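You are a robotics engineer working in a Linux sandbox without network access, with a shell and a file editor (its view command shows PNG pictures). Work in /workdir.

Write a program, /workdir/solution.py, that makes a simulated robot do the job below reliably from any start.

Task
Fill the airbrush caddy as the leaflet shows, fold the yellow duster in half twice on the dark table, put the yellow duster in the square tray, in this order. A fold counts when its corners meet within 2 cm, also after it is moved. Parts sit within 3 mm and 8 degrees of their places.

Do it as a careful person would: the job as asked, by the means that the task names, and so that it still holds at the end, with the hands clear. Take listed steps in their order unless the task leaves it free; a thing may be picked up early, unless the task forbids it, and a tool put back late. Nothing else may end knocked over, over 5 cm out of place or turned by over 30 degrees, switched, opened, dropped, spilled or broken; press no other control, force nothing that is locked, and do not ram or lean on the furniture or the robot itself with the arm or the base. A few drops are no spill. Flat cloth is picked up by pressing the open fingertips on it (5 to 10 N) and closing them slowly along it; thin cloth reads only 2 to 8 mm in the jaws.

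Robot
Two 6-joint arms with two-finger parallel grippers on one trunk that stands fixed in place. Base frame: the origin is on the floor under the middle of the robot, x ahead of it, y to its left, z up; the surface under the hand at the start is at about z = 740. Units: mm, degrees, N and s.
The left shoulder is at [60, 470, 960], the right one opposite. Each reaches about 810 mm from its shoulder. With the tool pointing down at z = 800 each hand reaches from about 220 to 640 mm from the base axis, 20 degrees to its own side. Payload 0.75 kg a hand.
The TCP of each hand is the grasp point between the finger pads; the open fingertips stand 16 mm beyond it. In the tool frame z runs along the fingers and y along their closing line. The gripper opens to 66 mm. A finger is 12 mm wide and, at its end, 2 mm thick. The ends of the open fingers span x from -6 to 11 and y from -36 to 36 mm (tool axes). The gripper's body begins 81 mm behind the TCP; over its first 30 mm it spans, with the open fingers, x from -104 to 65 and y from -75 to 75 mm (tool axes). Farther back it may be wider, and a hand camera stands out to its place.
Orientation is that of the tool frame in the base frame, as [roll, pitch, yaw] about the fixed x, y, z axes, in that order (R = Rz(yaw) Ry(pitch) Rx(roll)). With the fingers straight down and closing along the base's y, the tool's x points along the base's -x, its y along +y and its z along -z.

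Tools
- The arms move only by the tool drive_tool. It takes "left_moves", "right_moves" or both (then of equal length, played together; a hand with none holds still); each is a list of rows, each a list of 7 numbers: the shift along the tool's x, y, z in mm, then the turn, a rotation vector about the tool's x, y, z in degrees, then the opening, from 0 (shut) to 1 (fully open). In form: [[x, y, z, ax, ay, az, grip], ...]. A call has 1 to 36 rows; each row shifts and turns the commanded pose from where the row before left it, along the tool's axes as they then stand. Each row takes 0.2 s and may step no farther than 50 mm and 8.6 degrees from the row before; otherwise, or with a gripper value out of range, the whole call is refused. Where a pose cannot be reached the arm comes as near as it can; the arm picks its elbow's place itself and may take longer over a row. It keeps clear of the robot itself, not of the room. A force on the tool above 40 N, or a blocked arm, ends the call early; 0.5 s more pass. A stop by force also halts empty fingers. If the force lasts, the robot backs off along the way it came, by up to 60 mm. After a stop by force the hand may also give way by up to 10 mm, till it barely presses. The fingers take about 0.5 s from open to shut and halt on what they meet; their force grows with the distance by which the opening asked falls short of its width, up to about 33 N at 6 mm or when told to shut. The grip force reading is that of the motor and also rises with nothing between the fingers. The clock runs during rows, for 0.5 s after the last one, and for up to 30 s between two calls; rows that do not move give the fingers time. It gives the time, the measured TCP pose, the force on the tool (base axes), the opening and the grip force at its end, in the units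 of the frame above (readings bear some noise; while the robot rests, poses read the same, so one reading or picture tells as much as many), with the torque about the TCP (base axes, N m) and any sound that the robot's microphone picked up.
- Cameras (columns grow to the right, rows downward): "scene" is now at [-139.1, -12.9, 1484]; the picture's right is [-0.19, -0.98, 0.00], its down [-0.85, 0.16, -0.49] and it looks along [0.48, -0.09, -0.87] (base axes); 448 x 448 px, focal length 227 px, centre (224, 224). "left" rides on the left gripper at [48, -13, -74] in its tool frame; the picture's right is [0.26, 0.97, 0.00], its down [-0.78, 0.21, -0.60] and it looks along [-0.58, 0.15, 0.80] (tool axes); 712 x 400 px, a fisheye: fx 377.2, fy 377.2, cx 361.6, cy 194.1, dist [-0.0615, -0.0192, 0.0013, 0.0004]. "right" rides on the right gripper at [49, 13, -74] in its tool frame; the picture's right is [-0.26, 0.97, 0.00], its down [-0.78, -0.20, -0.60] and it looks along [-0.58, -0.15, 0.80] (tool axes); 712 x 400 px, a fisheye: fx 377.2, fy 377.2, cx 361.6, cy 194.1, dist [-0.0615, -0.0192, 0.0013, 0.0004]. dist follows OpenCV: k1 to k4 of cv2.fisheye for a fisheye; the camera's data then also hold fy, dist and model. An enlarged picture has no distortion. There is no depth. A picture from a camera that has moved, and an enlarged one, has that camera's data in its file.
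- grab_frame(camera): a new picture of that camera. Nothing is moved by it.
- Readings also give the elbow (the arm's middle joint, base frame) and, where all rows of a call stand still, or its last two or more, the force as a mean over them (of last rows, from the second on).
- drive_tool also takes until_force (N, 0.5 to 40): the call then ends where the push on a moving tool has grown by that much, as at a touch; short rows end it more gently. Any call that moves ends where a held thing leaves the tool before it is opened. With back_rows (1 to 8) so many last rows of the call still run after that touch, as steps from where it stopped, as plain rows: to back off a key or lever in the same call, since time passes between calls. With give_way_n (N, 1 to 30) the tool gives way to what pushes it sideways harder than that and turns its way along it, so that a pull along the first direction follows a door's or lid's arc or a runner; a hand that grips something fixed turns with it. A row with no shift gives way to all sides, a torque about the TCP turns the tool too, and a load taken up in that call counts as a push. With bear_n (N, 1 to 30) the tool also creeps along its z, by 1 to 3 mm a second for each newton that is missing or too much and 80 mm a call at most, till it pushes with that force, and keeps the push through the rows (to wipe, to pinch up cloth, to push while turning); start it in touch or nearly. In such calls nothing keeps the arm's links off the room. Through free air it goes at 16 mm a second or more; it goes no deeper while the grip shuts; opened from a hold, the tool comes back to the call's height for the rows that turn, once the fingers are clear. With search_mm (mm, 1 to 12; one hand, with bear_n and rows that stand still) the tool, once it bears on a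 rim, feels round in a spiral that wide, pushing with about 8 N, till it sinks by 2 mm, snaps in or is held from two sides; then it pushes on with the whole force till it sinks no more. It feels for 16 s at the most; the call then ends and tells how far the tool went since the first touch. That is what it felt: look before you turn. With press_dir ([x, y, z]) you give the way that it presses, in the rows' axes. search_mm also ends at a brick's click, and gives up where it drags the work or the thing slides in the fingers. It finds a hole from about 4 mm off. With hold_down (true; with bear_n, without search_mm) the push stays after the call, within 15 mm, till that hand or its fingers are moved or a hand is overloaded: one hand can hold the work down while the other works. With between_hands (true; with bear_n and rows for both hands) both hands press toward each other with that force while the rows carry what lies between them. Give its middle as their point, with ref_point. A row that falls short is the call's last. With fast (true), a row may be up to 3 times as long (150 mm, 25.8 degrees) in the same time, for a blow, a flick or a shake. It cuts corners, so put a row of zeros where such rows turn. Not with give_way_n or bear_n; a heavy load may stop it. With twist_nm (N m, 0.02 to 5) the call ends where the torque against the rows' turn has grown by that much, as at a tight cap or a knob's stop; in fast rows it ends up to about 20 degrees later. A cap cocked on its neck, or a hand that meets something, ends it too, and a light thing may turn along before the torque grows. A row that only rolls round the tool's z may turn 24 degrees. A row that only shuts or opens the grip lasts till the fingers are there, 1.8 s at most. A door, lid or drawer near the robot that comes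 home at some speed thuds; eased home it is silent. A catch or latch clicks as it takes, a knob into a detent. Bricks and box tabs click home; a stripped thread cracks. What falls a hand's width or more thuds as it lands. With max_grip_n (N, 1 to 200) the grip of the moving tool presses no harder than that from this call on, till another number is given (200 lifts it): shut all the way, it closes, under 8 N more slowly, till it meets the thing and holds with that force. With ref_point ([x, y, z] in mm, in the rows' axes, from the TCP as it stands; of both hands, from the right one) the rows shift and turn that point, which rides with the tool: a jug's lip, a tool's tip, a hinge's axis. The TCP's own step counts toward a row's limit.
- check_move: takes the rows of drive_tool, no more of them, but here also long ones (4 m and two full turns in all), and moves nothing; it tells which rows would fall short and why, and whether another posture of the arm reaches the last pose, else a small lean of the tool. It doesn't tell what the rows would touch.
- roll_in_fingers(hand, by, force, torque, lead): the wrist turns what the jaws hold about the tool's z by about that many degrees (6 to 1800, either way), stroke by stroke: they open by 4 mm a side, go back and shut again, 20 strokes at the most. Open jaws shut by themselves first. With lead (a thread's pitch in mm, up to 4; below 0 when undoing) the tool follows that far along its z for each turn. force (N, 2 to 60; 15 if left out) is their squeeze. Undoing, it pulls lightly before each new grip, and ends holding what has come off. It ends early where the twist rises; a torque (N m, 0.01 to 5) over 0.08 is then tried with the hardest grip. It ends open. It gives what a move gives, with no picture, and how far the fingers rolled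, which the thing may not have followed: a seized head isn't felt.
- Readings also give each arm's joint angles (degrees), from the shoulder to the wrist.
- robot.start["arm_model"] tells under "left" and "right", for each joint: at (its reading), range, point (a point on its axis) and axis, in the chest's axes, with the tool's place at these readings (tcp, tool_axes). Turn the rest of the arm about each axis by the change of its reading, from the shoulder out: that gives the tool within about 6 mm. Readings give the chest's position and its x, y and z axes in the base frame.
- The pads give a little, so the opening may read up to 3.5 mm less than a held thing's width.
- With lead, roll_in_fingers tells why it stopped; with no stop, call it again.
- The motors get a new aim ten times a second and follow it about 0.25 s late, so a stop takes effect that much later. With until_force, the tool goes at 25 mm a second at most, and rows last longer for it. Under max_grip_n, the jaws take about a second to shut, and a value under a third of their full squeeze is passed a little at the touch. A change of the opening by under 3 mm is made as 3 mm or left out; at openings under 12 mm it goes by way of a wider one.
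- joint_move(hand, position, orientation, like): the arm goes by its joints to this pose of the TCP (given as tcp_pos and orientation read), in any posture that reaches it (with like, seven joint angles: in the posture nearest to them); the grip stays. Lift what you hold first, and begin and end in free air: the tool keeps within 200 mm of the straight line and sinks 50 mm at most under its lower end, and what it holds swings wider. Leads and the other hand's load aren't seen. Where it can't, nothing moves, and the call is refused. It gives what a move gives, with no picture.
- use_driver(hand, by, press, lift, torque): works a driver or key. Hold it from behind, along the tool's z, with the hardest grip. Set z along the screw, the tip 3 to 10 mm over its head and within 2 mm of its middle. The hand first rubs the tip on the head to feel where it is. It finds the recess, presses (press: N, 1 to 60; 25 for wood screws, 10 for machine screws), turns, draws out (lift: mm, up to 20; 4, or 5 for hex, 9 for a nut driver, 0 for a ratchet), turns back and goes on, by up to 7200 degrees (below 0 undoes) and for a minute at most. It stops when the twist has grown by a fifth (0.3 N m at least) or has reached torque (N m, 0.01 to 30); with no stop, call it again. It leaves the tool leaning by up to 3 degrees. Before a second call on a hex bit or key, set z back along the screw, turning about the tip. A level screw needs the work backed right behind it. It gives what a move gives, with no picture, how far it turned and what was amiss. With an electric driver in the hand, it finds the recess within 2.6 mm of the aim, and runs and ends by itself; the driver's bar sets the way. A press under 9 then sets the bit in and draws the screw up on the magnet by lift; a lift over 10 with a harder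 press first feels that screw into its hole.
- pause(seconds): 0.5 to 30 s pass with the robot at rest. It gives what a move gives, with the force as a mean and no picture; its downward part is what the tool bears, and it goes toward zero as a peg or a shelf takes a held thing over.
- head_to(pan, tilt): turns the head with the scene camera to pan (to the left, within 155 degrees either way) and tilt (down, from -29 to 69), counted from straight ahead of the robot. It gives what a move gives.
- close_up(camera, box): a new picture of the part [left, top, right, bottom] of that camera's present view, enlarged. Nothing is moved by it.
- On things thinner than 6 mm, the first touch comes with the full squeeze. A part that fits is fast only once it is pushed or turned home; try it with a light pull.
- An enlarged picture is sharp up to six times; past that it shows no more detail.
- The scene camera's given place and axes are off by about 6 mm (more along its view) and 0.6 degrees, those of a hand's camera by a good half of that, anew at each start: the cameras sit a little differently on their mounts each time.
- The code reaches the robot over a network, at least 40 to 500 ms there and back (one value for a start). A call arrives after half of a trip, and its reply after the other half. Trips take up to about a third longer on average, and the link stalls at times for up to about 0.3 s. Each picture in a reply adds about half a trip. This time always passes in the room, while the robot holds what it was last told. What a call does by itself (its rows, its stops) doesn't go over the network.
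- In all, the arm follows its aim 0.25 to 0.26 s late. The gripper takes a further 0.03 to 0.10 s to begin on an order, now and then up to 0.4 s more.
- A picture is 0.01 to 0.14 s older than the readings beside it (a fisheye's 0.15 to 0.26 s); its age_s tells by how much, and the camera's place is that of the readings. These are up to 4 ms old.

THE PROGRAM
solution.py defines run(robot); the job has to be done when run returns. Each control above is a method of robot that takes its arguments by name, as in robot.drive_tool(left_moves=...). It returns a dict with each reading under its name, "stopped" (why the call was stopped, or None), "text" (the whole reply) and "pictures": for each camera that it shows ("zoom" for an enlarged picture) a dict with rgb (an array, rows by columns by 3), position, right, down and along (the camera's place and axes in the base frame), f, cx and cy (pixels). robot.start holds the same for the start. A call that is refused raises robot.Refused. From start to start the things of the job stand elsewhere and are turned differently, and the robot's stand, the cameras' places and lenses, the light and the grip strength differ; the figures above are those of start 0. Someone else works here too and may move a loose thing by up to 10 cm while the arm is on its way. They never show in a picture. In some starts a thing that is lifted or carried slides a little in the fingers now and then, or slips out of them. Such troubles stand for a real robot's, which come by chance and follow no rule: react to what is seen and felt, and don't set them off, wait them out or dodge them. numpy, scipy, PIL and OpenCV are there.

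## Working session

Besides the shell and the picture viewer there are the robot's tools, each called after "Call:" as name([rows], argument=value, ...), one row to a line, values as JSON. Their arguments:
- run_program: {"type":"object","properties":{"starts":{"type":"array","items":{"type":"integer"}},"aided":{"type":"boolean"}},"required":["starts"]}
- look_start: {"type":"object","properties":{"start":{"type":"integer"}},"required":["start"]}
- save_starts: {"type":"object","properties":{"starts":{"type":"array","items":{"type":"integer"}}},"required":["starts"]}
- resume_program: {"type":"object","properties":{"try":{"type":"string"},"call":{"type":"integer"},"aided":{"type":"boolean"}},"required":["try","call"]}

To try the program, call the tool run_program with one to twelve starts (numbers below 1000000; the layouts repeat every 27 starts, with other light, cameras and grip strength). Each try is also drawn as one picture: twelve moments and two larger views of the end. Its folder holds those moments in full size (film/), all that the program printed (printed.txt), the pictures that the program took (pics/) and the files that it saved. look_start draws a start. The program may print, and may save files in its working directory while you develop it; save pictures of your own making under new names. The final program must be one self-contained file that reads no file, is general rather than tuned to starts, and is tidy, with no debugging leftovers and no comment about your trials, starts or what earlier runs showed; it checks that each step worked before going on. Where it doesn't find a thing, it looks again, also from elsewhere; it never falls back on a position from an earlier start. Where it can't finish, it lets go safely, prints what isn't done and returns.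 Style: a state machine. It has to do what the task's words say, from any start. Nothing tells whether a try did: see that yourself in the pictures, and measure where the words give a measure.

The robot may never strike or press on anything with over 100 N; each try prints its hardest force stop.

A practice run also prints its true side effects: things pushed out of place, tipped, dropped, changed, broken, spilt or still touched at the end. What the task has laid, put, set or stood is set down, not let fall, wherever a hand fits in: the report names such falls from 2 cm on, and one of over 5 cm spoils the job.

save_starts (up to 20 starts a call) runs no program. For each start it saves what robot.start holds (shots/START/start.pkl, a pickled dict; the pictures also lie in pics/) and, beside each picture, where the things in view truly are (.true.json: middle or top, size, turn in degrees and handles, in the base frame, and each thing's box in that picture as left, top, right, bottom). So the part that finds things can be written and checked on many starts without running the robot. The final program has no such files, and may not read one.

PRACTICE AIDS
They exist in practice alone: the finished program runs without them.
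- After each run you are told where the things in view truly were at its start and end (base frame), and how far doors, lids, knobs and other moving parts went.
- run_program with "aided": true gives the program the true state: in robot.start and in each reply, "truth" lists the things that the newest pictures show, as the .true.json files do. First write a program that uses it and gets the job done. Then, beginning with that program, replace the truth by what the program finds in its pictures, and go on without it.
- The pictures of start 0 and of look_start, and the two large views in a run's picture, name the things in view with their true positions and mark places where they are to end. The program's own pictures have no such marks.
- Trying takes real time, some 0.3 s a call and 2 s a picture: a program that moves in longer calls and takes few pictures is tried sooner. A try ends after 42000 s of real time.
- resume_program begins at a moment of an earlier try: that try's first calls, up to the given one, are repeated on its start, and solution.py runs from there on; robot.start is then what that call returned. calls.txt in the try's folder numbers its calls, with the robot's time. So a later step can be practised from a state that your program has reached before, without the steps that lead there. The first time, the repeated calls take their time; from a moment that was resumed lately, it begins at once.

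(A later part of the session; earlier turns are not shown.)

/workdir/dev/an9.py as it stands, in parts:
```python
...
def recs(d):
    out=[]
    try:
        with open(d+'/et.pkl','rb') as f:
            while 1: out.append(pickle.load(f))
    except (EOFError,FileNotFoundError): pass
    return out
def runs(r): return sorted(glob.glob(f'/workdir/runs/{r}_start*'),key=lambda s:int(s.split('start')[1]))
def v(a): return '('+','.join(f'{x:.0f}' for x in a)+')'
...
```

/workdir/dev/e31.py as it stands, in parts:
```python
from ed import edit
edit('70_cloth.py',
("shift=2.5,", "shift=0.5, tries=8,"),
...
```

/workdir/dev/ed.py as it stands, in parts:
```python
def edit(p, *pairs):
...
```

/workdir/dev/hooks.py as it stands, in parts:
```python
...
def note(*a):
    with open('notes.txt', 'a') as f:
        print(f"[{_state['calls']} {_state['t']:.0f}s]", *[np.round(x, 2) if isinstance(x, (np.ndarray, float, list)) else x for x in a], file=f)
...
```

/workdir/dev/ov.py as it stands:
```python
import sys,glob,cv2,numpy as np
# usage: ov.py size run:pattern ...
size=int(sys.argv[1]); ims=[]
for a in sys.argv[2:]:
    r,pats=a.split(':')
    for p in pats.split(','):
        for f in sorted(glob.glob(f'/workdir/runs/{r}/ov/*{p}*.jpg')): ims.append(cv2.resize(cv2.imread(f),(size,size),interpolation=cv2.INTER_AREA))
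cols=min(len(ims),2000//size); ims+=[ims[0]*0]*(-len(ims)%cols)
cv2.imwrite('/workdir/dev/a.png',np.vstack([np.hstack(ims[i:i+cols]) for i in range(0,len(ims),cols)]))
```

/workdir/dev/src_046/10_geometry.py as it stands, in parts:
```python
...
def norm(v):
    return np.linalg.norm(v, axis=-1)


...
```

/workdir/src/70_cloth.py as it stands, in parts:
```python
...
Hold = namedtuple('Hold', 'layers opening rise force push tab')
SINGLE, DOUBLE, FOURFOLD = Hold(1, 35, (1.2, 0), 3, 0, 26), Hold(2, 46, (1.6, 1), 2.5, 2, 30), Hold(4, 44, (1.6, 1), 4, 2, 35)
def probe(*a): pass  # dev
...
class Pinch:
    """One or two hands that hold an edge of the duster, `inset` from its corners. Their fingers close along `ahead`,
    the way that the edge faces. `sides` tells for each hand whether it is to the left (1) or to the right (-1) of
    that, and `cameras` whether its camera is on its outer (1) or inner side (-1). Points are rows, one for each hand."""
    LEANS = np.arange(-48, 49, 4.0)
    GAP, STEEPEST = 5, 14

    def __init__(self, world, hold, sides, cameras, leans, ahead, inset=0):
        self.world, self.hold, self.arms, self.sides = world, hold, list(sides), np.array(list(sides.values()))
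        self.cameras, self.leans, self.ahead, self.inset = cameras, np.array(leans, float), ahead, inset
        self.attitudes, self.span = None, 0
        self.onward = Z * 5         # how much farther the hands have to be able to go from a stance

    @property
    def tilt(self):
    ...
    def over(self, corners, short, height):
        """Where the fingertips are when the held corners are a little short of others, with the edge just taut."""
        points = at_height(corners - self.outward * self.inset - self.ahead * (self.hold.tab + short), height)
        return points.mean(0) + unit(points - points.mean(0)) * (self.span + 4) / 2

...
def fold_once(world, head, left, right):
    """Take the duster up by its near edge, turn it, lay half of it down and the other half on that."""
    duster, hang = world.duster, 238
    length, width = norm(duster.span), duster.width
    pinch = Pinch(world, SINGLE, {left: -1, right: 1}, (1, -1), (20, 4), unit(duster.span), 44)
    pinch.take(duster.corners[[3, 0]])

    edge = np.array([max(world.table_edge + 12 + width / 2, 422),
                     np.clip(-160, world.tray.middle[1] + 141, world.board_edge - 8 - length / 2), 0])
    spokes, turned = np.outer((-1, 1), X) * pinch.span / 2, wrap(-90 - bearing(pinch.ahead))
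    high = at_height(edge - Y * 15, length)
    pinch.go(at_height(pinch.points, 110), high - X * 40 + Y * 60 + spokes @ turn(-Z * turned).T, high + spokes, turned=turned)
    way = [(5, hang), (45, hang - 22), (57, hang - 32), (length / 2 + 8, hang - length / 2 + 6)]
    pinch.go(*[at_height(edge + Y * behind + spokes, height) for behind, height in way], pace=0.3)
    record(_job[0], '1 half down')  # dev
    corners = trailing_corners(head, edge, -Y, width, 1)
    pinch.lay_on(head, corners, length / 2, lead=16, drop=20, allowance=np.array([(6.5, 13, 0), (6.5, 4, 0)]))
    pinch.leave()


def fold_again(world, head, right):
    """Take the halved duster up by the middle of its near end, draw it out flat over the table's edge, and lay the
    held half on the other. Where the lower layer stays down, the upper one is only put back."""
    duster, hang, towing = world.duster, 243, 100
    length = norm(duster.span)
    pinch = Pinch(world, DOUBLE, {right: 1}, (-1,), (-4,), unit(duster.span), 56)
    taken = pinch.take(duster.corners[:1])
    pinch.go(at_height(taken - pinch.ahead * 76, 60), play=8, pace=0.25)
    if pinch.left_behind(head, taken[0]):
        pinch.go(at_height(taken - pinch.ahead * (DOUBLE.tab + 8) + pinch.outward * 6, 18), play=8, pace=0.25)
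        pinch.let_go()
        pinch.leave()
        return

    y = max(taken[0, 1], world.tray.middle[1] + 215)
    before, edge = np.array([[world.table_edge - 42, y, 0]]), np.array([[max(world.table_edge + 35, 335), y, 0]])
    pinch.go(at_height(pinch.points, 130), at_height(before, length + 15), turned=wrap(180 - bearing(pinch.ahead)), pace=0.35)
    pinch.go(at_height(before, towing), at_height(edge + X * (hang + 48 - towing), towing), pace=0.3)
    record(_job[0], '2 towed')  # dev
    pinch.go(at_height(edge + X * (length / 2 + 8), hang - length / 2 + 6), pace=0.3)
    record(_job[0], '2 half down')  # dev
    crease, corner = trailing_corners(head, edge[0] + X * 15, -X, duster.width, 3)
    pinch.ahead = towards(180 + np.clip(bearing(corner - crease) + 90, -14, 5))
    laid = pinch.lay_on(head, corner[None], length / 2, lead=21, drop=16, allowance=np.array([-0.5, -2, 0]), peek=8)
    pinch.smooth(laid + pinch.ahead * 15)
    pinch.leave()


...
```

```bash
cd /workdir/dev; cat an20.py | head -60; python ov.py 380 048_start7865:half,2_corner,2_laid,quarter 048_start7986:half,2_corner,2_laid,quarter 048_start7895:half,2_corner,2_laid,quarter
```

```text
from an9 import *
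for pat in sys.argv[1].split(','):
  for d in runs(pat):
    R=recs(d); L=open(d+'/notes.txt').read().split('\n')
    if not R: print(d[-14:],'none'); continue
    P=R[0]['P']; out=[]; a=0
    f=lambda k:P[k[:-1]][int(k[-1])] if k[-1].isdigit() and k[:-1] in P and isinstance(P[k[:-1]],tuple) else P[k]
    for r in R:
        c=r['c']; t=r['tag']
        if c is None: continue
        if t=='half': out.append(f"half n{v((c[2]-c[1])[:2])} f{v((c[3]-c[0])[:2])}")
        if t=='2 before': e=r['extra']['edges'][0]; out.append(f"e{v((e-c[1])[:2])}")
        if t=='3 laid':
            y=r['T'][1][:3,1]; a=np.arctan2(y[1],y[0]); a=(a+np.pi)%np.pi-np.pi
        Rm=np.array([[np.cos(a),np.sin(a)],[-np.sin(a),np.cos(a)]]); g=lambda k:v(Rm@(c[k]-c[0])[:2])
        if t=='3 laid': out.append(f"tip{v(Rm@(r['tips'][1]-c[0])[:2])} j{r['jaws'][1]}")
        if t in('2 left','quarter','stowed','rumpled'):
            o=f"{t.split()[-1][0].upper()} {g(3)}{g(1)}{g(2)} ALL {np.linalg.norm(c[:,None]-c,axis=-1).max():.0f}"
            if not out or o!=out[-1]: out.append(o)
    print('==',d[-4:],*[f'{k}={f(k)}' for k in sys.argv[2].split(',') if k],*dict.fromkeys([l.split('] ',1)[1][8:60] for l in L if ('TROUBLE' in l and 'fill' not in l) or 'CRASH' in l])); print('   ',' | '.join(out))
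```

View /workdir/dev/a.png

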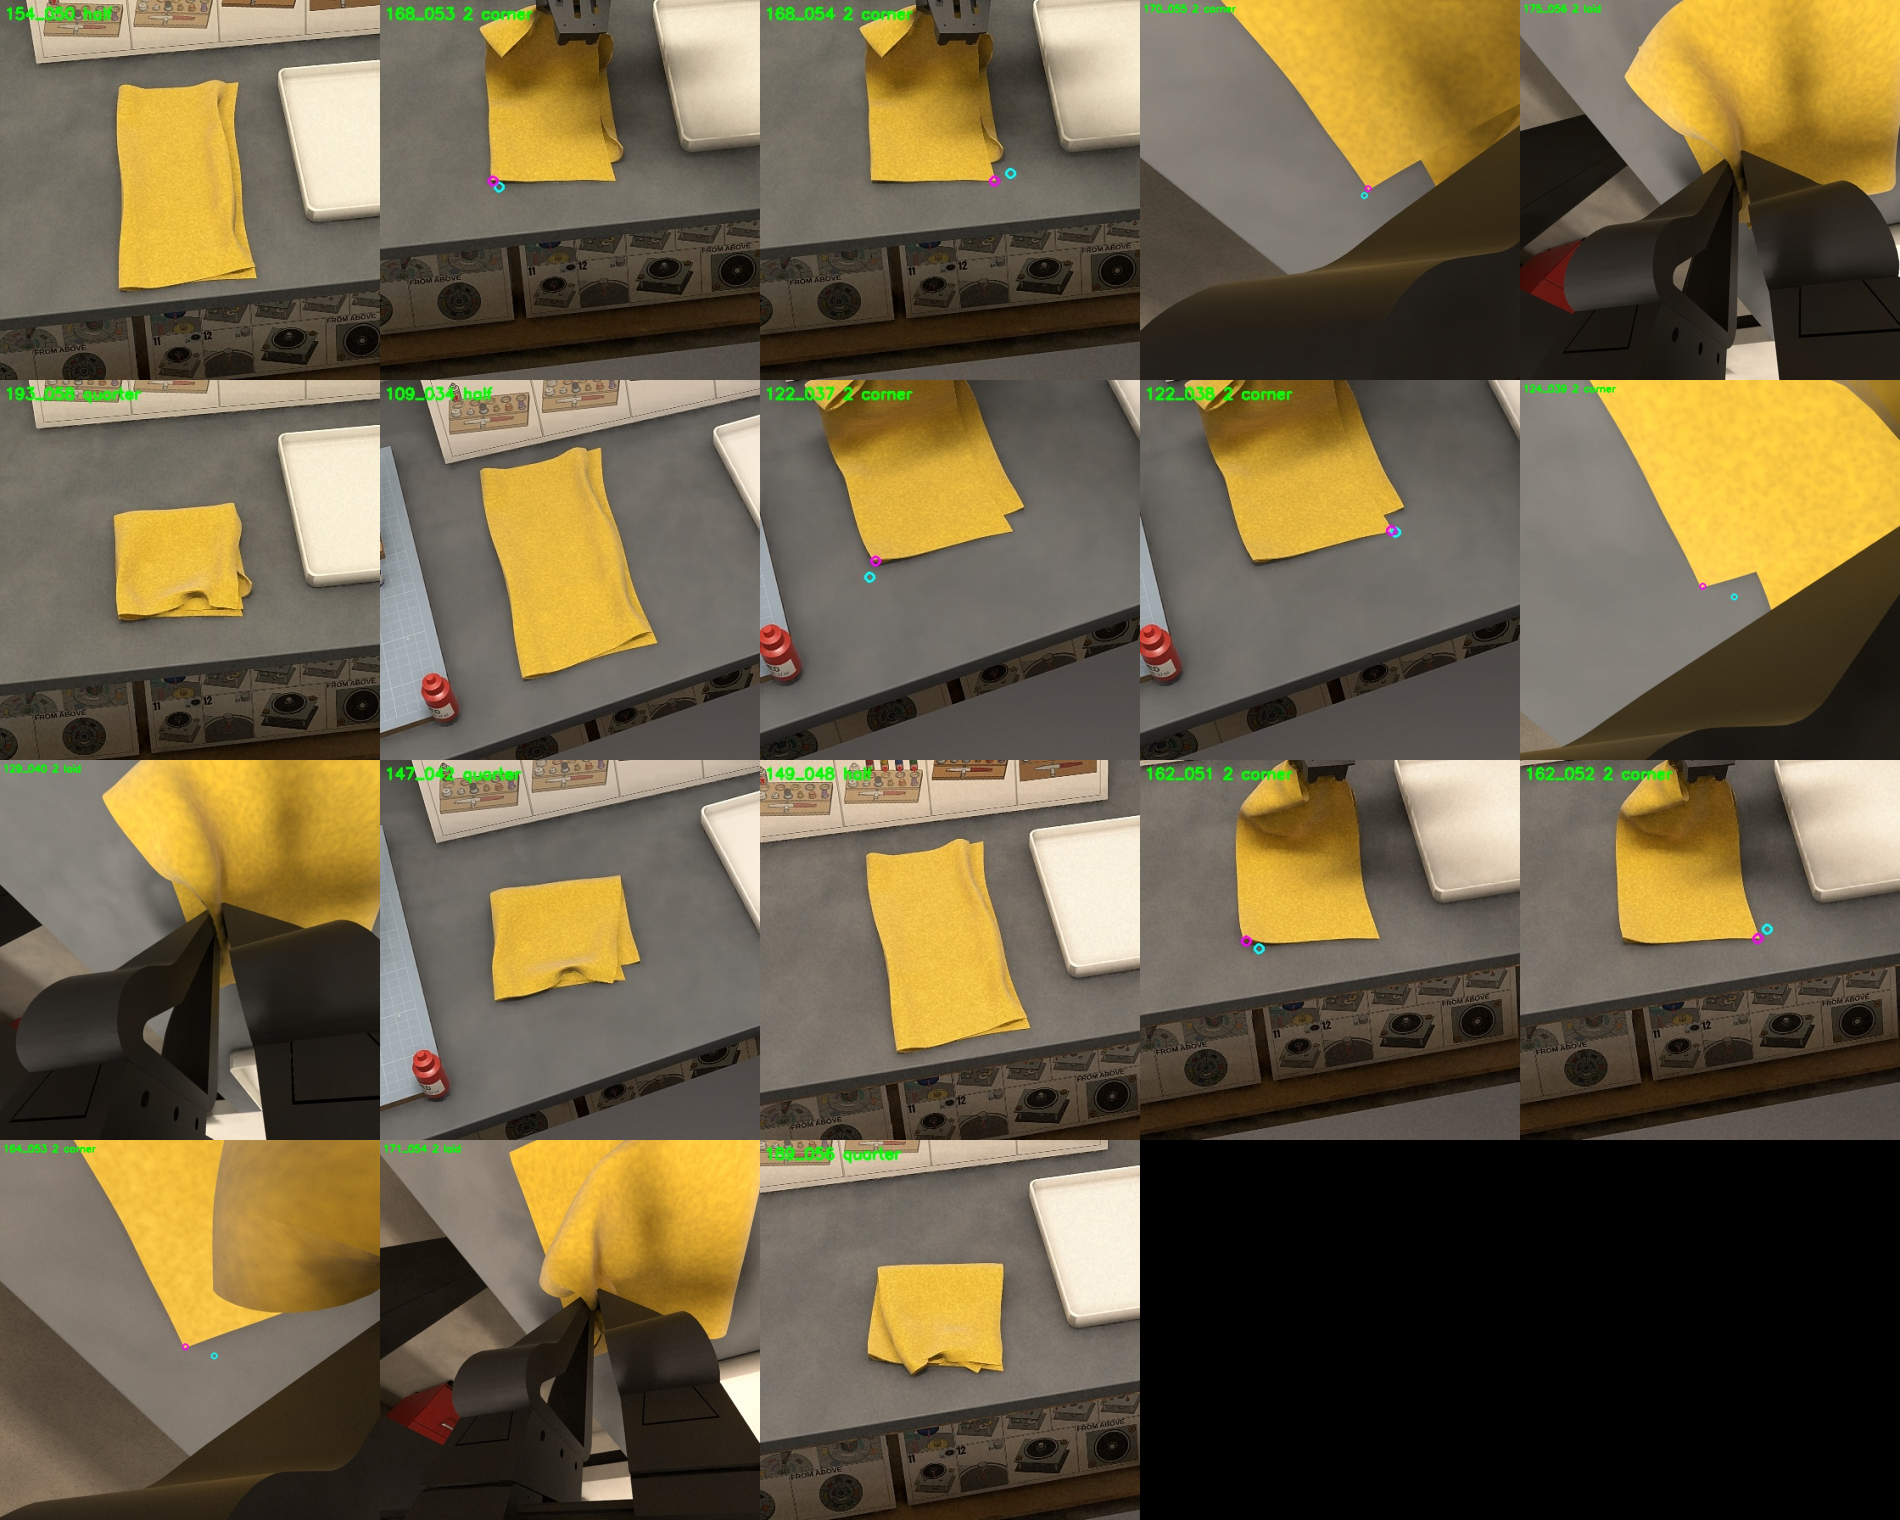

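```bash
cd /workdir/dev; cat > an54.py <<'EOF'
from an9 import *
import itertools
rows=[]
for pat in sys.argv[1].split(','):
  for d in runs(pat):
    R=recs(d); 
    g={}
    n2=sum(r['tag']=='2 before' for r in R)
    for r in R:
        if r['c'] is not None and r['tag'] not in g: g[r['tag']]=r
    if n2!=1 or not all(k in g for k in('2 left','quarter','2 half down','half')): continue
    tip=g['2 laid']['tips'][1] if '2 laid' in g else None
    rows.append((d[-13:],g))
def spread(c): return np.linalg.norm(c[:,None]-c,axis=-1).max()
print(len(rows))
for name,g in rows:
    h=g['half']['c']; hd=g['2 half down']['c']; L=g['2 left']['c']; Q=g['quarter']['c']; tip=g['2 laid']['tips'][1]
    tw=g['2 towed']['c'] if '2 towed' in g else hd
    print(name[:3],name[-4:],'n',v((h[2]-h[1])[:2]),'f',v((h[3]-h[0])[:2]),'tow',v(tw[3]-tw[0]),'hd',v(hd[3]-hd[0]),'L',v((L[3]-L[0])[:2]),v((L[1]-L[0])[:2]),v((L[2]-L[0])[:2]),'Q',v((Q[1]-Q[0])[:2]),v((Q[2]-Q[0])[:2]),'tip',v((tip-L[0])[:2]),f'{spread(L):.0f} {spread(Q):.0f}', f"{spread(g['stowed']['c']):.0f}" if 'stowed' in g else '')
EOF
python an54.py 043,044,045,046,048
```

```text
57
043 1705 n (5,9) f (-8,7) tow (12,4,-1) hd (12,3,-1) L (12,2) (5,7) (7,12) Q (5,4) (7,8) tip (44,55) 14 13 17
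043 1710 n (9,5) f (-3,16) tow (11,4,0) hd (11,4,0) L (12,3) (4,2) (9,1) Q (2,3) (7,-3) tip (43,51) 12 13 12
043 1739 n (4,5) f (-8,9) tow (13,3,0) hd (13,3,0) L (14,2) (2,8) (7,8) Q (3,10) (4,3) tip (49,54) 14 14 13
043 1744 n (11,2) f (-1,14) tow (12,4,-1) hd (12,4,0) L (13,3) (4,7) (8,8) Q (3,10) (7,2) tip (46,56) 13 13 13
043 1773 n (6,8) f (-5,14) tow (13,4,0) hd (13,4,0) L (13,3) (9,4) (11,8) Q (9,3) (11,2) tip (48,54) 14 13 20
043 1774 n (12,5) f (-1,16) tow (12,4,0) hd (12,4,0) L (12,2) (7,8) (8,16) Q (8,6) (7,6) tip (49,54) 18 12 18
043 1802 n (10,7) f (-2,16) tow (11,6,-1) hd (11,6,-1) L (13,5) (3,6) (8,7) Q (1,7) (7,0) tip (47,53) 14 13 14
043 1806 n (9,7) f (-2,15) tow (12,4,0) hd (12,4,0) L (12,3) (4,3) (4,6) Q (4,2) (3,1) tip (46,55) 12 14 12
043 1810 n (8,4) f (-3,14) tow (13,3,0) hd (13,3,0) L (13,2) (6,4) (8,8) Q (4,5) (8,0) tip (47,58) 13 13 9
043 1835 n (10,0) f (0,13) tow (10,4,-1) hd (10,3,-1) L (10,2) (7,7) (8,4) Q (10,1) (11,-1) tip (46,55) 10 11 17
043 1858 n (10,4) f (-2,15) tow (8,8,-1) hd (8,8,-1) L (9,7) (7,-1) (11,0) Q (7,-5) (11,-5) tip (50,52) 11 13 25
44_ 0010 n (8,6) f (-5,14) tow (12,6,0) hd (12,6,0) L (13,4) (2,5) (6,6) Q (2,4) (6,3) tip (46,57) 14 14 10
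44_ 0042 n (4,2) f (-7,2) tow (8,4,-2) hd (8,4,-2) L (9,3) (-1,4) (0,8) Q (-2,5) (1,-2) tip (41,54) 11 11 12
44_ 0070 n (9,8) f (-3,17) tow (15,2,0) hd (15,2,0) L (15,2) (4,-5) (13,-2) Q (5,-10) (9,-6) tip (41,51) 15 16 15
44_ 0111 n (11,4) f (-1,15) tow (12,5,-1) hd (12,5,-1) L (12,3) (2,3) (8,3) Q (3,0) (8,1) tip (43,58) 12 13 13
44_ 0115 n (7,3) f (-3,7) tow (11,3,-1) hd (12,3,-1) L (12,2) (3,6) (5,13) Q (2,6) (4,2) tip (43,55) 15 11 9
44_ 0144 n (8,8) f (-3,13) tow (13,4,0) hd (14,4,0) L (14,4) (3,5) (8,9) Q (4,1) (8,3) tip (42,56) 15 14 12
44_ 0174 n (7,9) f (-4,16) tow (8,15,0) hd (8,15,0) L (10,14) (4,10) (13,12) Q (4,8) (12,9) tip (51,55) 18 17 29
44_ 0202 n (7,6) f (-2,16) tow (12,4,0) hd (12,4,0) L (12,3) (1,3) (4,5) Q (0,1) (2,1) tip (42,54) 12 13 14
44_ 0233 n (9,3) f (-1,14) tow (11,5,-1) hd (11,5,-1) L (11,3) (-1,11) (1,11) Q (-1,11) (1,5) tip (40,61) 14 14 12
44_ 0262 n (8,6) f (-3,13) tow (19,2,1) hd (19,2,1) L (20,-1) (17,-2) (12,14) Q (20,-5) (13,-1) tip (43,53) 20 21 28
44_ 0290 n (6,4) f (-3,13) tow (12,3,-1) hd (12,3,-1) L (13,1) (8,-7) (6,-4) Q (9,-10) (7,-8) tip (50,49) 13 14 8
44_ 0318 n (5,10) f (-6,13) tow (16,3,0) hd (16,3,0) L (17,2) (7,-2) (8,10) Q (7,-7) (7,3) tip (45,51) 17 16 21
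045 6808 n (-1,8) f (1,17) tow (6,11,-1) hd (5,11,-1) L (7,11) (4,23) (10,10) Q (4,21) (7,1) tip (43,54) 24 22 38
045 6831 n (5,5) f (-7,10) tow (14,4,0) hd (15,4,0) L (15,3) (2,-3) (5,0) Q (1,-4) (2,-1) tip (44,53) 15 15 15
045 6859 n (10,12) f (2,24) tow (12,7,-1) hd (12,7,-1) L (11,7) (9,-2) (15,5) Q (10,-4) (17,-2) tip (45,51) 16 18 32
045 6891 n (0,6) f (0,19) tow (3,12,-1) hd (3,12,-1) L (4,11) (11,25) (8,10) Q (13,25) (7,11) tip (41,56) 27 28 26
045 6914 n (5,2) f (-2,8) tow (8,9,-1) hd (8,9,-1) L (9,9) (3,-6) (9,-2) Q (4,-8) (10,-5) tip (46,48) 16 18 27
045 6944 n (8,14) f (-3,21) tow (12,5,-2) hd (13,5,-1) L (13,4) (-2,3) (2,10) Q (-3,-2) (1,5) tip (42,52) 15 17 16
045 6984 n (-3,3) f (-3,11) tow (6,7,-1) hd (6,8,-1) L (8,7) (2,-2) (5,2) Q (0,5) (4,-4) tip (43,55) 11 22 28
045 7002 n (3,5) f (-5,9) tow (9,9,-1) hd (9,9,-1) L (10,9) (7,0) (14,4) Q (8,-3) (16,-1) tip (45,52) 15 16 21
045 7028 n (6,16) f (-4,21) tow (13,6,-1) hd (13,6,-1) L (14,6) (-2,2) (4,11) Q (-2,-3) (1,7) tip (44,53) 16 18 22
045 7068 n (1,7) f (2,18) tow (4,13,-2) hd (5,13,-2) L (6,12) (5,9) (12,6) Q (5,3) (16,-1) tip (46,55) 16 17 32
045 7096 n (10,4) f (3,16) tow (12,4,0) hd (12,4,0) L (11,4) (-1,5) (2,7) Q (-1,3) (2,3) tip (42,57) 12 13 23
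045 7111 n (8,13) f (0,22) tow (13,4,-2) hd (13,4,-2) L (13,3) (1,2) (4,11) Q (1,1) (8,1) tip (40,59) 13 14 15
046 7146 n (4,14) f (-9,10) tow (9,8,-1) hd (10,8,-1) L (12,5) (-4,7) (3,26) Q (-4,3) (0,15) tip (45,57) 26 15 17
046 7176 n (6,5) f (-8,8) tow (10,5,-2) hd (11,5,-1) L (12,2) (-9,13) (-6,13) Q (-11,14) (-10,10) tip (46,56) 24 26 12
046 7187 n (7,8) f (-6,12) tow (13,3,0) hd (14,2,0) L (14,-2) (-10,17) (-4,28) Q (-7,21) (-7,19) tip (48,56) 35 33 26
046 7217 n (7,1) f (-4,8) tow (7,6,-2) hd (8,6,-2) L (8,5) (-4,19) (-3,6) Q (-8,6) (-3,-1) tip (46,59) 19 16 19
046 7236 n (8,7) f (-3,16) tow (14,3,0) hd (14,3,0) L (14,0) (2,15) (2,29) Q (1,12) (1,19) tip (46,53) 32 23 25
046 7274 n (6,6) f (-5,10) tow (14,2,1) hd (14,2,1) L (15,-2) (18,-2) (15,0) Q (18,-4) (14,-2) tip (64,42) 18 19 29
046 7309 n (4,-2) f (-6,0) tow (18,-21,6) hd (18,-21,6) L (18,-23) (26,-15) (19,-9) Q (28,-20) (23,-25) tip (48,37) 30 34 39
046 7361 n (9,5) f (-5,14) tow (11,4,-1) hd (11,4,-1) L (13,0) (14,-4) (16,4) Q (14,-10) (16,-3) tip (65,39) 17 17 20
046 7373 n (9,6) f (-2,14) tow (13,3,0) hd (13,3,0) L (13,3) (1,15) (3,16) Q (2,10) (6,8) tip (43,62) 17 14 17
046 7424 n (7,8) f (-6,13) tow (6,8,-1) hd (6,8,-1) L (8,6) (-8,15) (-1,22) Q (-8,11) (-4,13) tip (43,57) 22 17 19
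046 7434 n (9,6) f (-2,15) tow (11,4,0) hd (12,4,0) L (13,1) (-4,5) (-1,7) Q (-5,2) (-3,2) tip (47,52) 17 17 14
048 7805 n (14,-1) f (2,15) tow (5,10,-2) hd (6,10,-2) L (8,8) (-7,13) (-1,10) Q (-8,12) (-2,6) tip (43,56) 16 16 16
048 7835 n (12,1) f (1,18) tow (11,3,-1) hd (11,3,-1) L (12,0) (2,15) (0,9) Q (0,5) (1,6) tip (40,51) 18 13 13
048 7865 n (12,0) f (-2,14) tow (24,-10,19) hd (24,-10,19) L (25,-11) (7,1) (8,5) Q (8,-1) (7,5) tip (44,52) 33 33 27
048 7895 n (11,1) f (1,17) tow (7,11,-1) hd (7,11,-1) L (9,10) (3,32) (4,20) Q (1,25) (6,1) tip (47,51) 32 25 19
048 7929 n (10,6) f (-3,15) tow (12,6,0) hd (12,6,0) L (13,5) (3,5) (7,7) Q (4,3) (9,3) tip (41,54) 14 14 12
048 7957 n (11,-3) f (1,14) tow (6,7,-2) hd (7,7,-1) L (8,6) (-6,6) (3,4) Q (-6,5) (4,-5) tip (43,52) 14 14 18
048 7986 n (12,0) f (3,17) tow (18,-17,4) hd (18,-17,4) L (16,-20) (3,9) (3,17) Q (2,7) (0,13) tip (42,53) 39 36 17
048 8018 n (13,-4) f (1,14) tow (0,8,-3) hd (1,7,-3) L (3,7) (-9,8) (-1,2) Q (-9,11) (0,-11) tip (40,54) 12 24 28
048 8019 n (11,4) f (-1,17) tow (5,10,-2) hd (5,10,-2) L (8,8) (-9,14) (-5,17) Q (-8,18) (-4,4) tip (41,52) 19 25 15
048 8064 n (11,7) f (-2,15) tow (13,4,0) hd (14,3,0) L (14,2) (1,7) (5,11) Q (0,5) (3,5) tip (42,54) 14 13 15
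048 8094 n (8,3) f (-5,11) tow (9,8,-1) hd (8,8,-1) L (10,7) (-8,6) (-2,3) Q (-11,10) (-6,0) tip (43,56) 18 20 16
```

```bash
cd /workdir/dev; cat > an55.py <<'EOF'
from an9 import *
rows=[]
for pat in sys.argv[1].split(','):
  for d in runs(pat):
    R=recs(d); g={}
    for r in R:
        if r['c'] is not None and r['tag'] not in g: g[r['tag']]=r
    if not all(k in g for k in('1 laid','1 half down','1 before')) or not ('half' in g or 'rumpled' in g): continue
    h=g.get('half',g.get('rumpled'))['c']; la=g['1 laid']; b=g['1 before']; n=int(d.split('start')[-1])
    e=b['extra']['edges']; hd=g['1 half down']['c']
    print(d[-13:-10],n,'lay',n%27,'x',int(b['c'][:,0].mean()),'e',v((e[0]-b['c'][2])[:2]),v((e[1]-b['c'][3])[:2]),'mv',v((h[1]-hd[1])[:2]),v((h[0]-hd[0])[:2]),'tipN',v((la['tips'][0]-h[1])[:2]),'tipF',v((la['tips'][1]-h[0])[:2]),'skew',int(h[0,1]-h[1,1]),'att',v(la['extra']['attitudes'].ravel()),'n',v((h[2]-h[1])[:2]),'f',v((h[3]-h[0])[:2]))
EOF
python an55.py 043,044,046,048
```

```text
043 1705 lay 4 x 435 e (4,-44) (-1,49) mv (0,1) (0,-1) tipN (52,56) tipF (-41,43) skew -6 att (24,-8,4,0) n (5,9) f (-8,7)
043 1710 lay 9 x 467 e (1,-46) (2,44) mv (2,6) (3,-10) tipN (45,43) tipF (-41,39) skew -3 att (24,-16,8,0) n (9,5) f (-3,16)
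043 1739 lay 11 x 519 e (-0,-46) (2,45) mv (1,6) (1,-6) tipN (46,45) tipF (-42,35) skew 2 att (28,-16,20,4) n (4,5) f (-8,9)
043 1744 lay 16 x 479 e (2,-46) (1,46) mv (1,4) (2,-7) tipN (49,46) tipF (-43,40) skew -9 att (28,-12,8,0) n (11,2) f (-1,14)
043 1773 lay 18 x 419 e (1,-46) (2,45) mv (3,5) (1,-9) tipN (47,43) tipF (-39,41) skew -17 att (16,0,12,4) n (6,8) f (-5,14)
043 1774 lay 19 x 524 e (2,-44) (2,47) mv (3,4) (4,-8) tipN (46,49) tipF (-42,41) skew -8 att (28,-20,16,4) n (12,5) f (-1,16)
043 1802 lay 20 x 411 e (2,-43) (1,46) mv (1,3) (1,-5) tipN (45,47) tipF (-42,38) skew -2 att (24,-12,12,0) n (10,7) f (-2,16)
043 1806 lay 24 x 425 e (-1,-45) (0,47) mv (1,4) (1,-7) tipN (47,43) tipF (-41,45) skew -13 att (24,-12,4,0) n (9,7) f (-2,15)
043 1810 lay 1 x 480 e (2,-45) (1,48) mv (0,4) (1,-5) tipN (47,49) tipF (-44,38) skew 3 att (28,-16,8,0) n (8,4) f (-3,14)
043 1835 lay 26 x 534 e (3,-45) (1,46) mv (2,2) (1,-3) tipN (47,51) tipF (-40,39) skew 2 att (28,-20,16,4) n (10,0) f (0,13)
043 1843 lay 7 x 470 e (4,-44) (2,47) mv (1,3) (1,-6) tipN (49,51) tipF (-41,40) skew -3 att (24,-12,8,0) n (7,7) f (-8,10)
043 1858 lay 22 x 421 e (-1,-44) (1,47) mv (3,8) (2,-13) tipN (45,36) tipF (-41,38) skew -25 att (28,-8,8,0) n (10,4) f (-2,15)
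44_ 20010 lay 3 x 476 e (2,-43) (0,49) mv (1,2) (2,-6) tipN (50,49) tipF (-41,44) skew -10 att (28,-12,4,4) n (8,6) f (-5,14)
44_ 20042 lay 8 x 529 e (-0,-46) (2,45) mv (3,6) (2,-13) tipN (47,44) tipF (-42,47) skew -15 att (24,-4,24,8) n (4,2) f (-7,2)
44_ 20070 lay 9 x 475 e (0,-44) (0,49) mv (3,5) (3,-12) tipN (45,46) tipF (-45,49) skew -17 att (28,-8,8,0) n (9,8) f (-3,17)
44_ 20111 lay 23 x 433 e (2,-43) (-1,50) mv (1,4) (1,-10) tipN (49,48) tipF (-43,47) skew -16 att (24,-8,4,0) n (11,4) f (-1,15)
44_ 20115 lay 0 x 425 e (1,-43) (1,46) mv (3,5) (2,-9) tipN (45,49) tipF (-43,44) skew -12 att (24,-12,4,0) n (7,3) f (-3,7)
44_ 20144 lay 2 x 471 e (2,-44) (0,46) mv (2,4) (1,-8) tipN (46,44) tipF (-42,39) skew -13 att (24,-12,8,0) n (8,8) f (-3,13)
44_ 20174 lay 5 x 526 e (0,-46) (3,45) mv (2,5) (1,-7) tipN (47,43) tipF (-41,41) skew -11 att (28,-16,16,4) n (7,9) f (-4,16)
44_ 20202 lay 6 x 418 e (3,-44) (0,47) mv (1,5) (1,-8) tipN (46,46) tipF (-41,40) skew -5 att (20,-12,8,0) n (7,6) f (-2,16)
44_ 20233 lay 10 x 532 e (1,-44) (-1,51) mv (2,5) (1,-7) tipN (51,50) tipF (-44,45) skew -8 att (32,-16,16,4) n (9,3) f (-1,14)
44_ 20262 lay 12 x 425 e (4,-44) (0,47) mv (0,2) (1,-4) tipN (46,47) tipF (-43,37) skew 1 att (16,-12,4,0) n (8,6) f (-3,13)
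44_ 20290 lay 13 x 485 e (4,-44) (1,48) mv (1,0) (1,-1) tipN (47,56) tipF (-44,38) skew 12 att (28,-12,8,4) n (6,4) f (-3,13)
44_ 20318 lay 14 x 422 e (4,-46) (2,47) mv (1,0) (0,0) tipN (48,55) tipF (-43,39) skew 10 att (24,-12,4,0) n (5,10) f (-6,13)
046 7146 lay 18 x 421 e (1,-45) (2,44) mv (2,3) (1,-5) tipN (46,46) tipF (-38,42) skew -6 att (16,0,12,4) n (4,14) f (-9,10)
046 7176 lay 21 x 418 e (5,-43) (1,46) mv (1,1) (0,-1) tipN (49,52) tipF (-40,38) skew -1 att (24,-8,4,0) n (6,5) f (-8,8)
046 7187 lay 5 x 534 e (2,-44) (0,49) mv (1,5) (1,-8) tipN (47,48) tipF (-42,42) skew -13 att (28,-16,16,4) n (7,8) f (-6,12)
046 7217 lay 8 x 526 e (3,-44) (2,46) mv (3,3) (3,-10) tipN (45,49) tipF (-44,45) skew -8 att (24,-4,24,12) n (7,1) f (-4,8)
046 7236 lay 0 x 419 e (0,-45) (1,43) mv (3,6) (2,-10) tipN (44,42) tipF (-41,40) skew -13 att (24,-12,8,0) n (8,7) f (-3,16)
046 7274 lay 11 x 521 e (2,-46) (3,45) mv (1,6) (1,-8) tipN (47,45) tipF (-40,35) skew 4 att (28,-16,20,4) n (6,6) f (-5,10)
046 7309 lay 19 x 519 e (1,-45) (-0,43) mv (3,5) (3,-9) tipN (42,48) tipF (-45,37) skew -6 att (28,-20,16,4) n (4,-2) f (-6,0)
046 7323 lay 6 x 433 e (1,-45) (1,48) mv (1,1) (0,-4) tipN (50,50) tipF (-42,42) skew -6 att (16,-12,4,0) n (3,12) f (-8,11)
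046 7361 lay 17 x 527 e (0,-44) (1,48) mv (2,9) (4,-12) tipN (42,45) tipF (-45,40) skew 5 att (20,-8,24,16) n (9,5) f (-5,14)
046 7373 lay 2 x 482 e (1,-45) (1,50) mv (1,2) (1,-6) tipN (51,48) tipF (-42,43) skew -14 att (24,-12,4,0) n (9,6) f (-2,14)
046 7424 lay 26 x 532 e (1,-45) (0,44) mv (1,7) (2,-9) tipN (45,41) tipF (-43,38) skew -4 att (28,-24,16,4) n (7,8) f (-6,13)
046 7434 lay 9 x 470 e (3,-43) (-1,48) mv (1,2) (1,-3) tipN (45,49) tipF (-44,37) skew 1 att (28,-12,8,0) n (9,6) f (-2,15)
048 7776 lay 0 x 416 e (1,-44) (0,43) mv (3,9) (2,-15) tipN (49,39) tipF (-36,43) skew -22 att (20,-12,12,0) n (11,2) f (-2,13)
048 7805 lay 2 x 486 e (1,-45) (0,51) mv (2,7) (1,-8) tipN (54,47) tipF (-38,45) skew -17 att (28,-12,4,0) n (14,-1) f (2,15)
048 7835 lay 5 x 522 e (1,-45) (2,45) mv (4,10) (4,-13) tipN (49,44) tipF (-38,43) skew -14 att (28,-16,16,8) n (12,1) f (1,18)
048 7865 lay 8 x 526 e (3,-46) (2,47) mv (3,5) (2,-8) tipN (52,47) tipF (-40,45) skew -15 att (24,-4,20,12) n (12,0) f (-2,14)
048 7895 lay 11 x 527 e (1,-46) (2,46) mv (3,7) (3,-10) tipN (49,46) tipF (-39,42) skew -2 att (28,-16,20,4) n (11,1) f (1,17)
048 7929 lay 18 x 421 e (3,-44) (1,45) mv (1,7) (1,-11) tipN (51,44) tipF (-37,42) skew -14 att (16,0,12,4) n (10,6) f (-3,15)
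048 7957 lay 19 x 524 e (2,-46) (2,46) mv (2,8) (1,-10) tipN (51,44) tipF (-38,38) skew -12 att (28,-20,16,4) n (11,-3) f (1,14)
048 7986 lay 21 x 423 e (1,-45) (2,45) mv (3,7) (2,-12) tipN (51,43) tipF (-38,46) skew -25 att (24,-12,8,0) n (12,0) f (3,17)
048 8018 lay 26 x 543 e (3,-45) (1,48) mv (1,6) (1,-6) tipN (51,48) tipF (-40,37) skew 0 att (28,-24,20,4) n (13,-4) f (1,14)
048 8019 lay 0 x 417 e (2,-43) (1,44) mv (4,7) (4,-14) tipN (48,42) tipF (-36,44) skew -21 att (24,-12,8,0) n (11,4) f (-1,17)
048 8064 lay 18 x 436 e (1,-46) (2,46) mv (2,8) (2,-14) tipN (54,43) tipF (-36,47) skew -21 att (16,0,8,4) n (11,7) f (-2,15)
048 8094 lay 21 x 435 e (3,-43) (0,48) mv (0,3) (0,-4) tipN (54,55) tipF (-36,45) skew -9 att (20,-8,4,0) n (8,3) f (-5,11)
```

```bash
cd /workdir/dev; python - <<'EOF'
from ed import edit
edit('70_cloth.py',
 ("Hold(4, 44, (1.6, 1), 4, 2, 35)","Hold(4, 44, (1.6, 1), 2, 2, 35)"),
 ("    GAP, STEEPEST = 5, 14\n","    GAP, STEEPEST, SLACK, SIDE = 5, 14, 0, 3.5\n"),
 ("(self.span + 4) / 2","(self.span - self.SLACK) / 2"),
 ("np.array([(6.5, 13, 0), (6.5, 4, 0)])","np.array([(Pinch.SIDE, 15, 0), (Pinch.SIDE, 6, 0)])"),
 ("np.array([-0.5, -2, 0])","np.array([0.5, -2, 0])"))
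EOF
cat > drv/v.py <<'EOF'
def variant(n):
    Pinch.SLACK, Pinch.SIDE = ((0, 3.5), (5, 2))[n // 27 % 2]
    note('VARIANT', Pinch.SLACK, Pinch.SIDE)
EOF
cd ..; python dev/build.py util c11 v; cd dev; python lint.py | cut -c1-200 | tail -5; python -c "
print([27*(302+i)+l for i,l in enumerate([2,5,8,11,18,19,21,26,5,2,19,8])])"; grep -n "nozzle pot" ../runs/048_start7957/notes.txt | cut -c1-220 | head -40
```

```text
2962 lines
unused local on_duster hull
unused globals ['_LOG', '_t0', 'clear_duster', 'handsnap', 'run', 'snap']
unused attrs ['offset']
long lines [(1048, 139), (1423, 138), (1622, 141), (1743, 138), (2059, 152), (2271, 138), (2273, 142), (2384, 172), (2391, 141), (2408, 146), (2685, 200), (2808, 145), (2813, 147), (2826, 138), (2838,
["    note('caddy match', best[0])  # dev", '    thing.why = (view.edge_match(thing, others), inside, around)  # dev', '        self.all = matches  # dev', "    note('tray match', best[0], best[1][:3,
[8156, 8186, 8216, 8246, 8280, 8308, 8337, 8369, 8375, 8399, 8443, 8459]
33:[43 101s] RESULT nozzle pot [205.23   0.46] True
35:[43 101s] PLAN nozzle pot left True 5.51 19.0 [ 0.72 -0.12 -0.68] [654.54 127.77 759.  ] [ 57.2   61.76  57.22 -57.    40.27 -94.36] [ 21.81  59.35  57.97  52.81  34.39 104.57]
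43:[54 137s]   search nozzle pot [-0.73  2.89  0.59  1.09  1.18 -0.29] 0.9 145
45:[56 139s]   search nozzle pot [ 0.22  0.07  0.32 -0.01 -0.05 -0.19] 0.79 145
48:[60 145s] TROUBLE fill the fingers do not get round the nozzle pot
50:[61 148s] RESULT nozzle pot [204.49   1.36] True
57:[70 158s] PLAN nozzle pot left True 6.18 19.0 [ 0.68 -0.12 -0.73] [654.54 127.77 759.  ] [  55.59   62.01   54.22  -47.31   42.92 -104.37] [ 21.67  60.72  52.6   43.5   39.55 113.55]
58:[73 197s]   search nozzle pot [-0.39  1.3   0.17  1.08  1.14 -0.04] 0.88 145
60:[75 199s]   search nozzle pot [ 0.09  0.14  0.33 -0.06 -0.04 -0.05] 0.82 145
63:[79 204s] TROUBLE fill the fingers do not get round the nozzle pot
65:[80 208s] RESULT nozzle pot [204.59   1.28] True
72:[91 254s]   search nozzle pot [-1.05  1.52 -0.24  1.45  0.73 -0.69] 0.91 149
73:[91 254s]   search nozzle pot [  3.32   4.78  -2.71  18.01 -15.28   1.54] 0.73 149
74:[91 254s]   search nozzle pot [ 4.17 -1.8   0.16  3.56  1.09  2.97] 0.44 147
75:[91 254s]   search nozzle pot [ -1.79   0.32  -0.04 -10.62   7.93   1.11] 0.38 149
76:[91 254s]   search nozzle pot [ 0.27 -0.61  0.28 -3.43 -0.15  2.51] 0.39 141
77:[91 254s]   search nozzle pot [-1.08 -4.36 -0.28  3.34  2.27 -5.01] 0.27 116
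78:[91 254s]   search nozzle pot [-3.68  4.62 -0.48 -8.95  9.05  9.9 ] 0.24 116
79:[91 254s]   search nozzle pot [-0.69 -0.02  0.13  2.1  -0.59 -0.51] 0.27 135
80:[91 254s]   search nozzle pot [ 4.36  2.62 -0.84 -5.78 -1.73 14.69] 0.29 134
81:[91 254s]   search nozzle pot [ 1.2   1.49 -0.28 -0.83 -2.18  7.  ] 0.33 139
82:[91 254s]   search nozzle pot [ -1.37  -2.79   0.25   1.21  -3.31 -14.95] 0.33 139
83:[91 254s]   search nozzle pot [-0.95  9.79 -0.83 -2.84 11.06  7.32] 0.32 136
84:[91 254s]   search nozzle pot [ 0.26  5.91 -0.33  0.49 -0.56  7.01] 0.42 133
85:[91 254s]   search nozzle pot [ 7.22  2.18  0.78  9.23 -2.71 -5.22] 0.31 115
86:[91 254s]   search nozzle pot [-2.34  1.61  0.19  1.13  1.48 17.59] 0.3 115
87:[91 254s]   search nozzle pot [-2.09 -0.97 -0.81  1.21  3.41 10.59] 0.5 115
88:[91 254s]   search nozzle pot [  0.59   4.67  -0.17   0.96   3.49 -16.51] 0.46 115
89:[91 254s]   search nozzle pot [-1.12  1.47 -0.3   1.32  1.19 -1.49] 0.91 151
90:[91 254s]   examined nozzle pot 1.44 1.25 [515.66 -21.81 754.16   0.01  -0.03   1.  ] [518.78 -23.81 749.97  -0.87   0.5   -0.05]
91:[93 262s]   search nozzle pot [0.58 1.18 0.95 1.47 0.49 0.14] 0.91 141
92:[93 262s]   search nozzle pot [  4.52   4.67   0.18  15.58 -12.91  15.03] 0.61 144
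93:[93 262s]   search nozzle pot [-3.68  3.26 -1.86 18.36 17.7   1.94] 0.93 138
94:[93 262s]   search nozzle pot [ -3.59  -4.07  -1.46 -15.69  16.59   4.68] 0.8 140
95:[93 262s]   search nozzle pot [  4.32  -5.25  -2.2  -16.62 -15.02  -8.69] 0.92 141
96:[93 262s]   search nozzle pot [-4.5   5.77 -0.55  1.09 -5.24  7.16] 0.28 138
97:[93 262s]   search nozzle pot [-5.4   3.94 -1.34  1.27 -0.46 -1.42] 0.31 142
98:[93 262s]   search nozzle pot [ 2.15  1.98  0.16  1.87 -1.24  6.04] 0.46 151
99:[93 262s]   search nozzle pot [ -3.38  -0.03   0.02  -5.3   -4.2  -17.76] 0.47 147
100:[93 262s]   search nozzle pot [-0.28 -0.71 -0.47 -1.17 -1.19  1.04] 0.26 138
```

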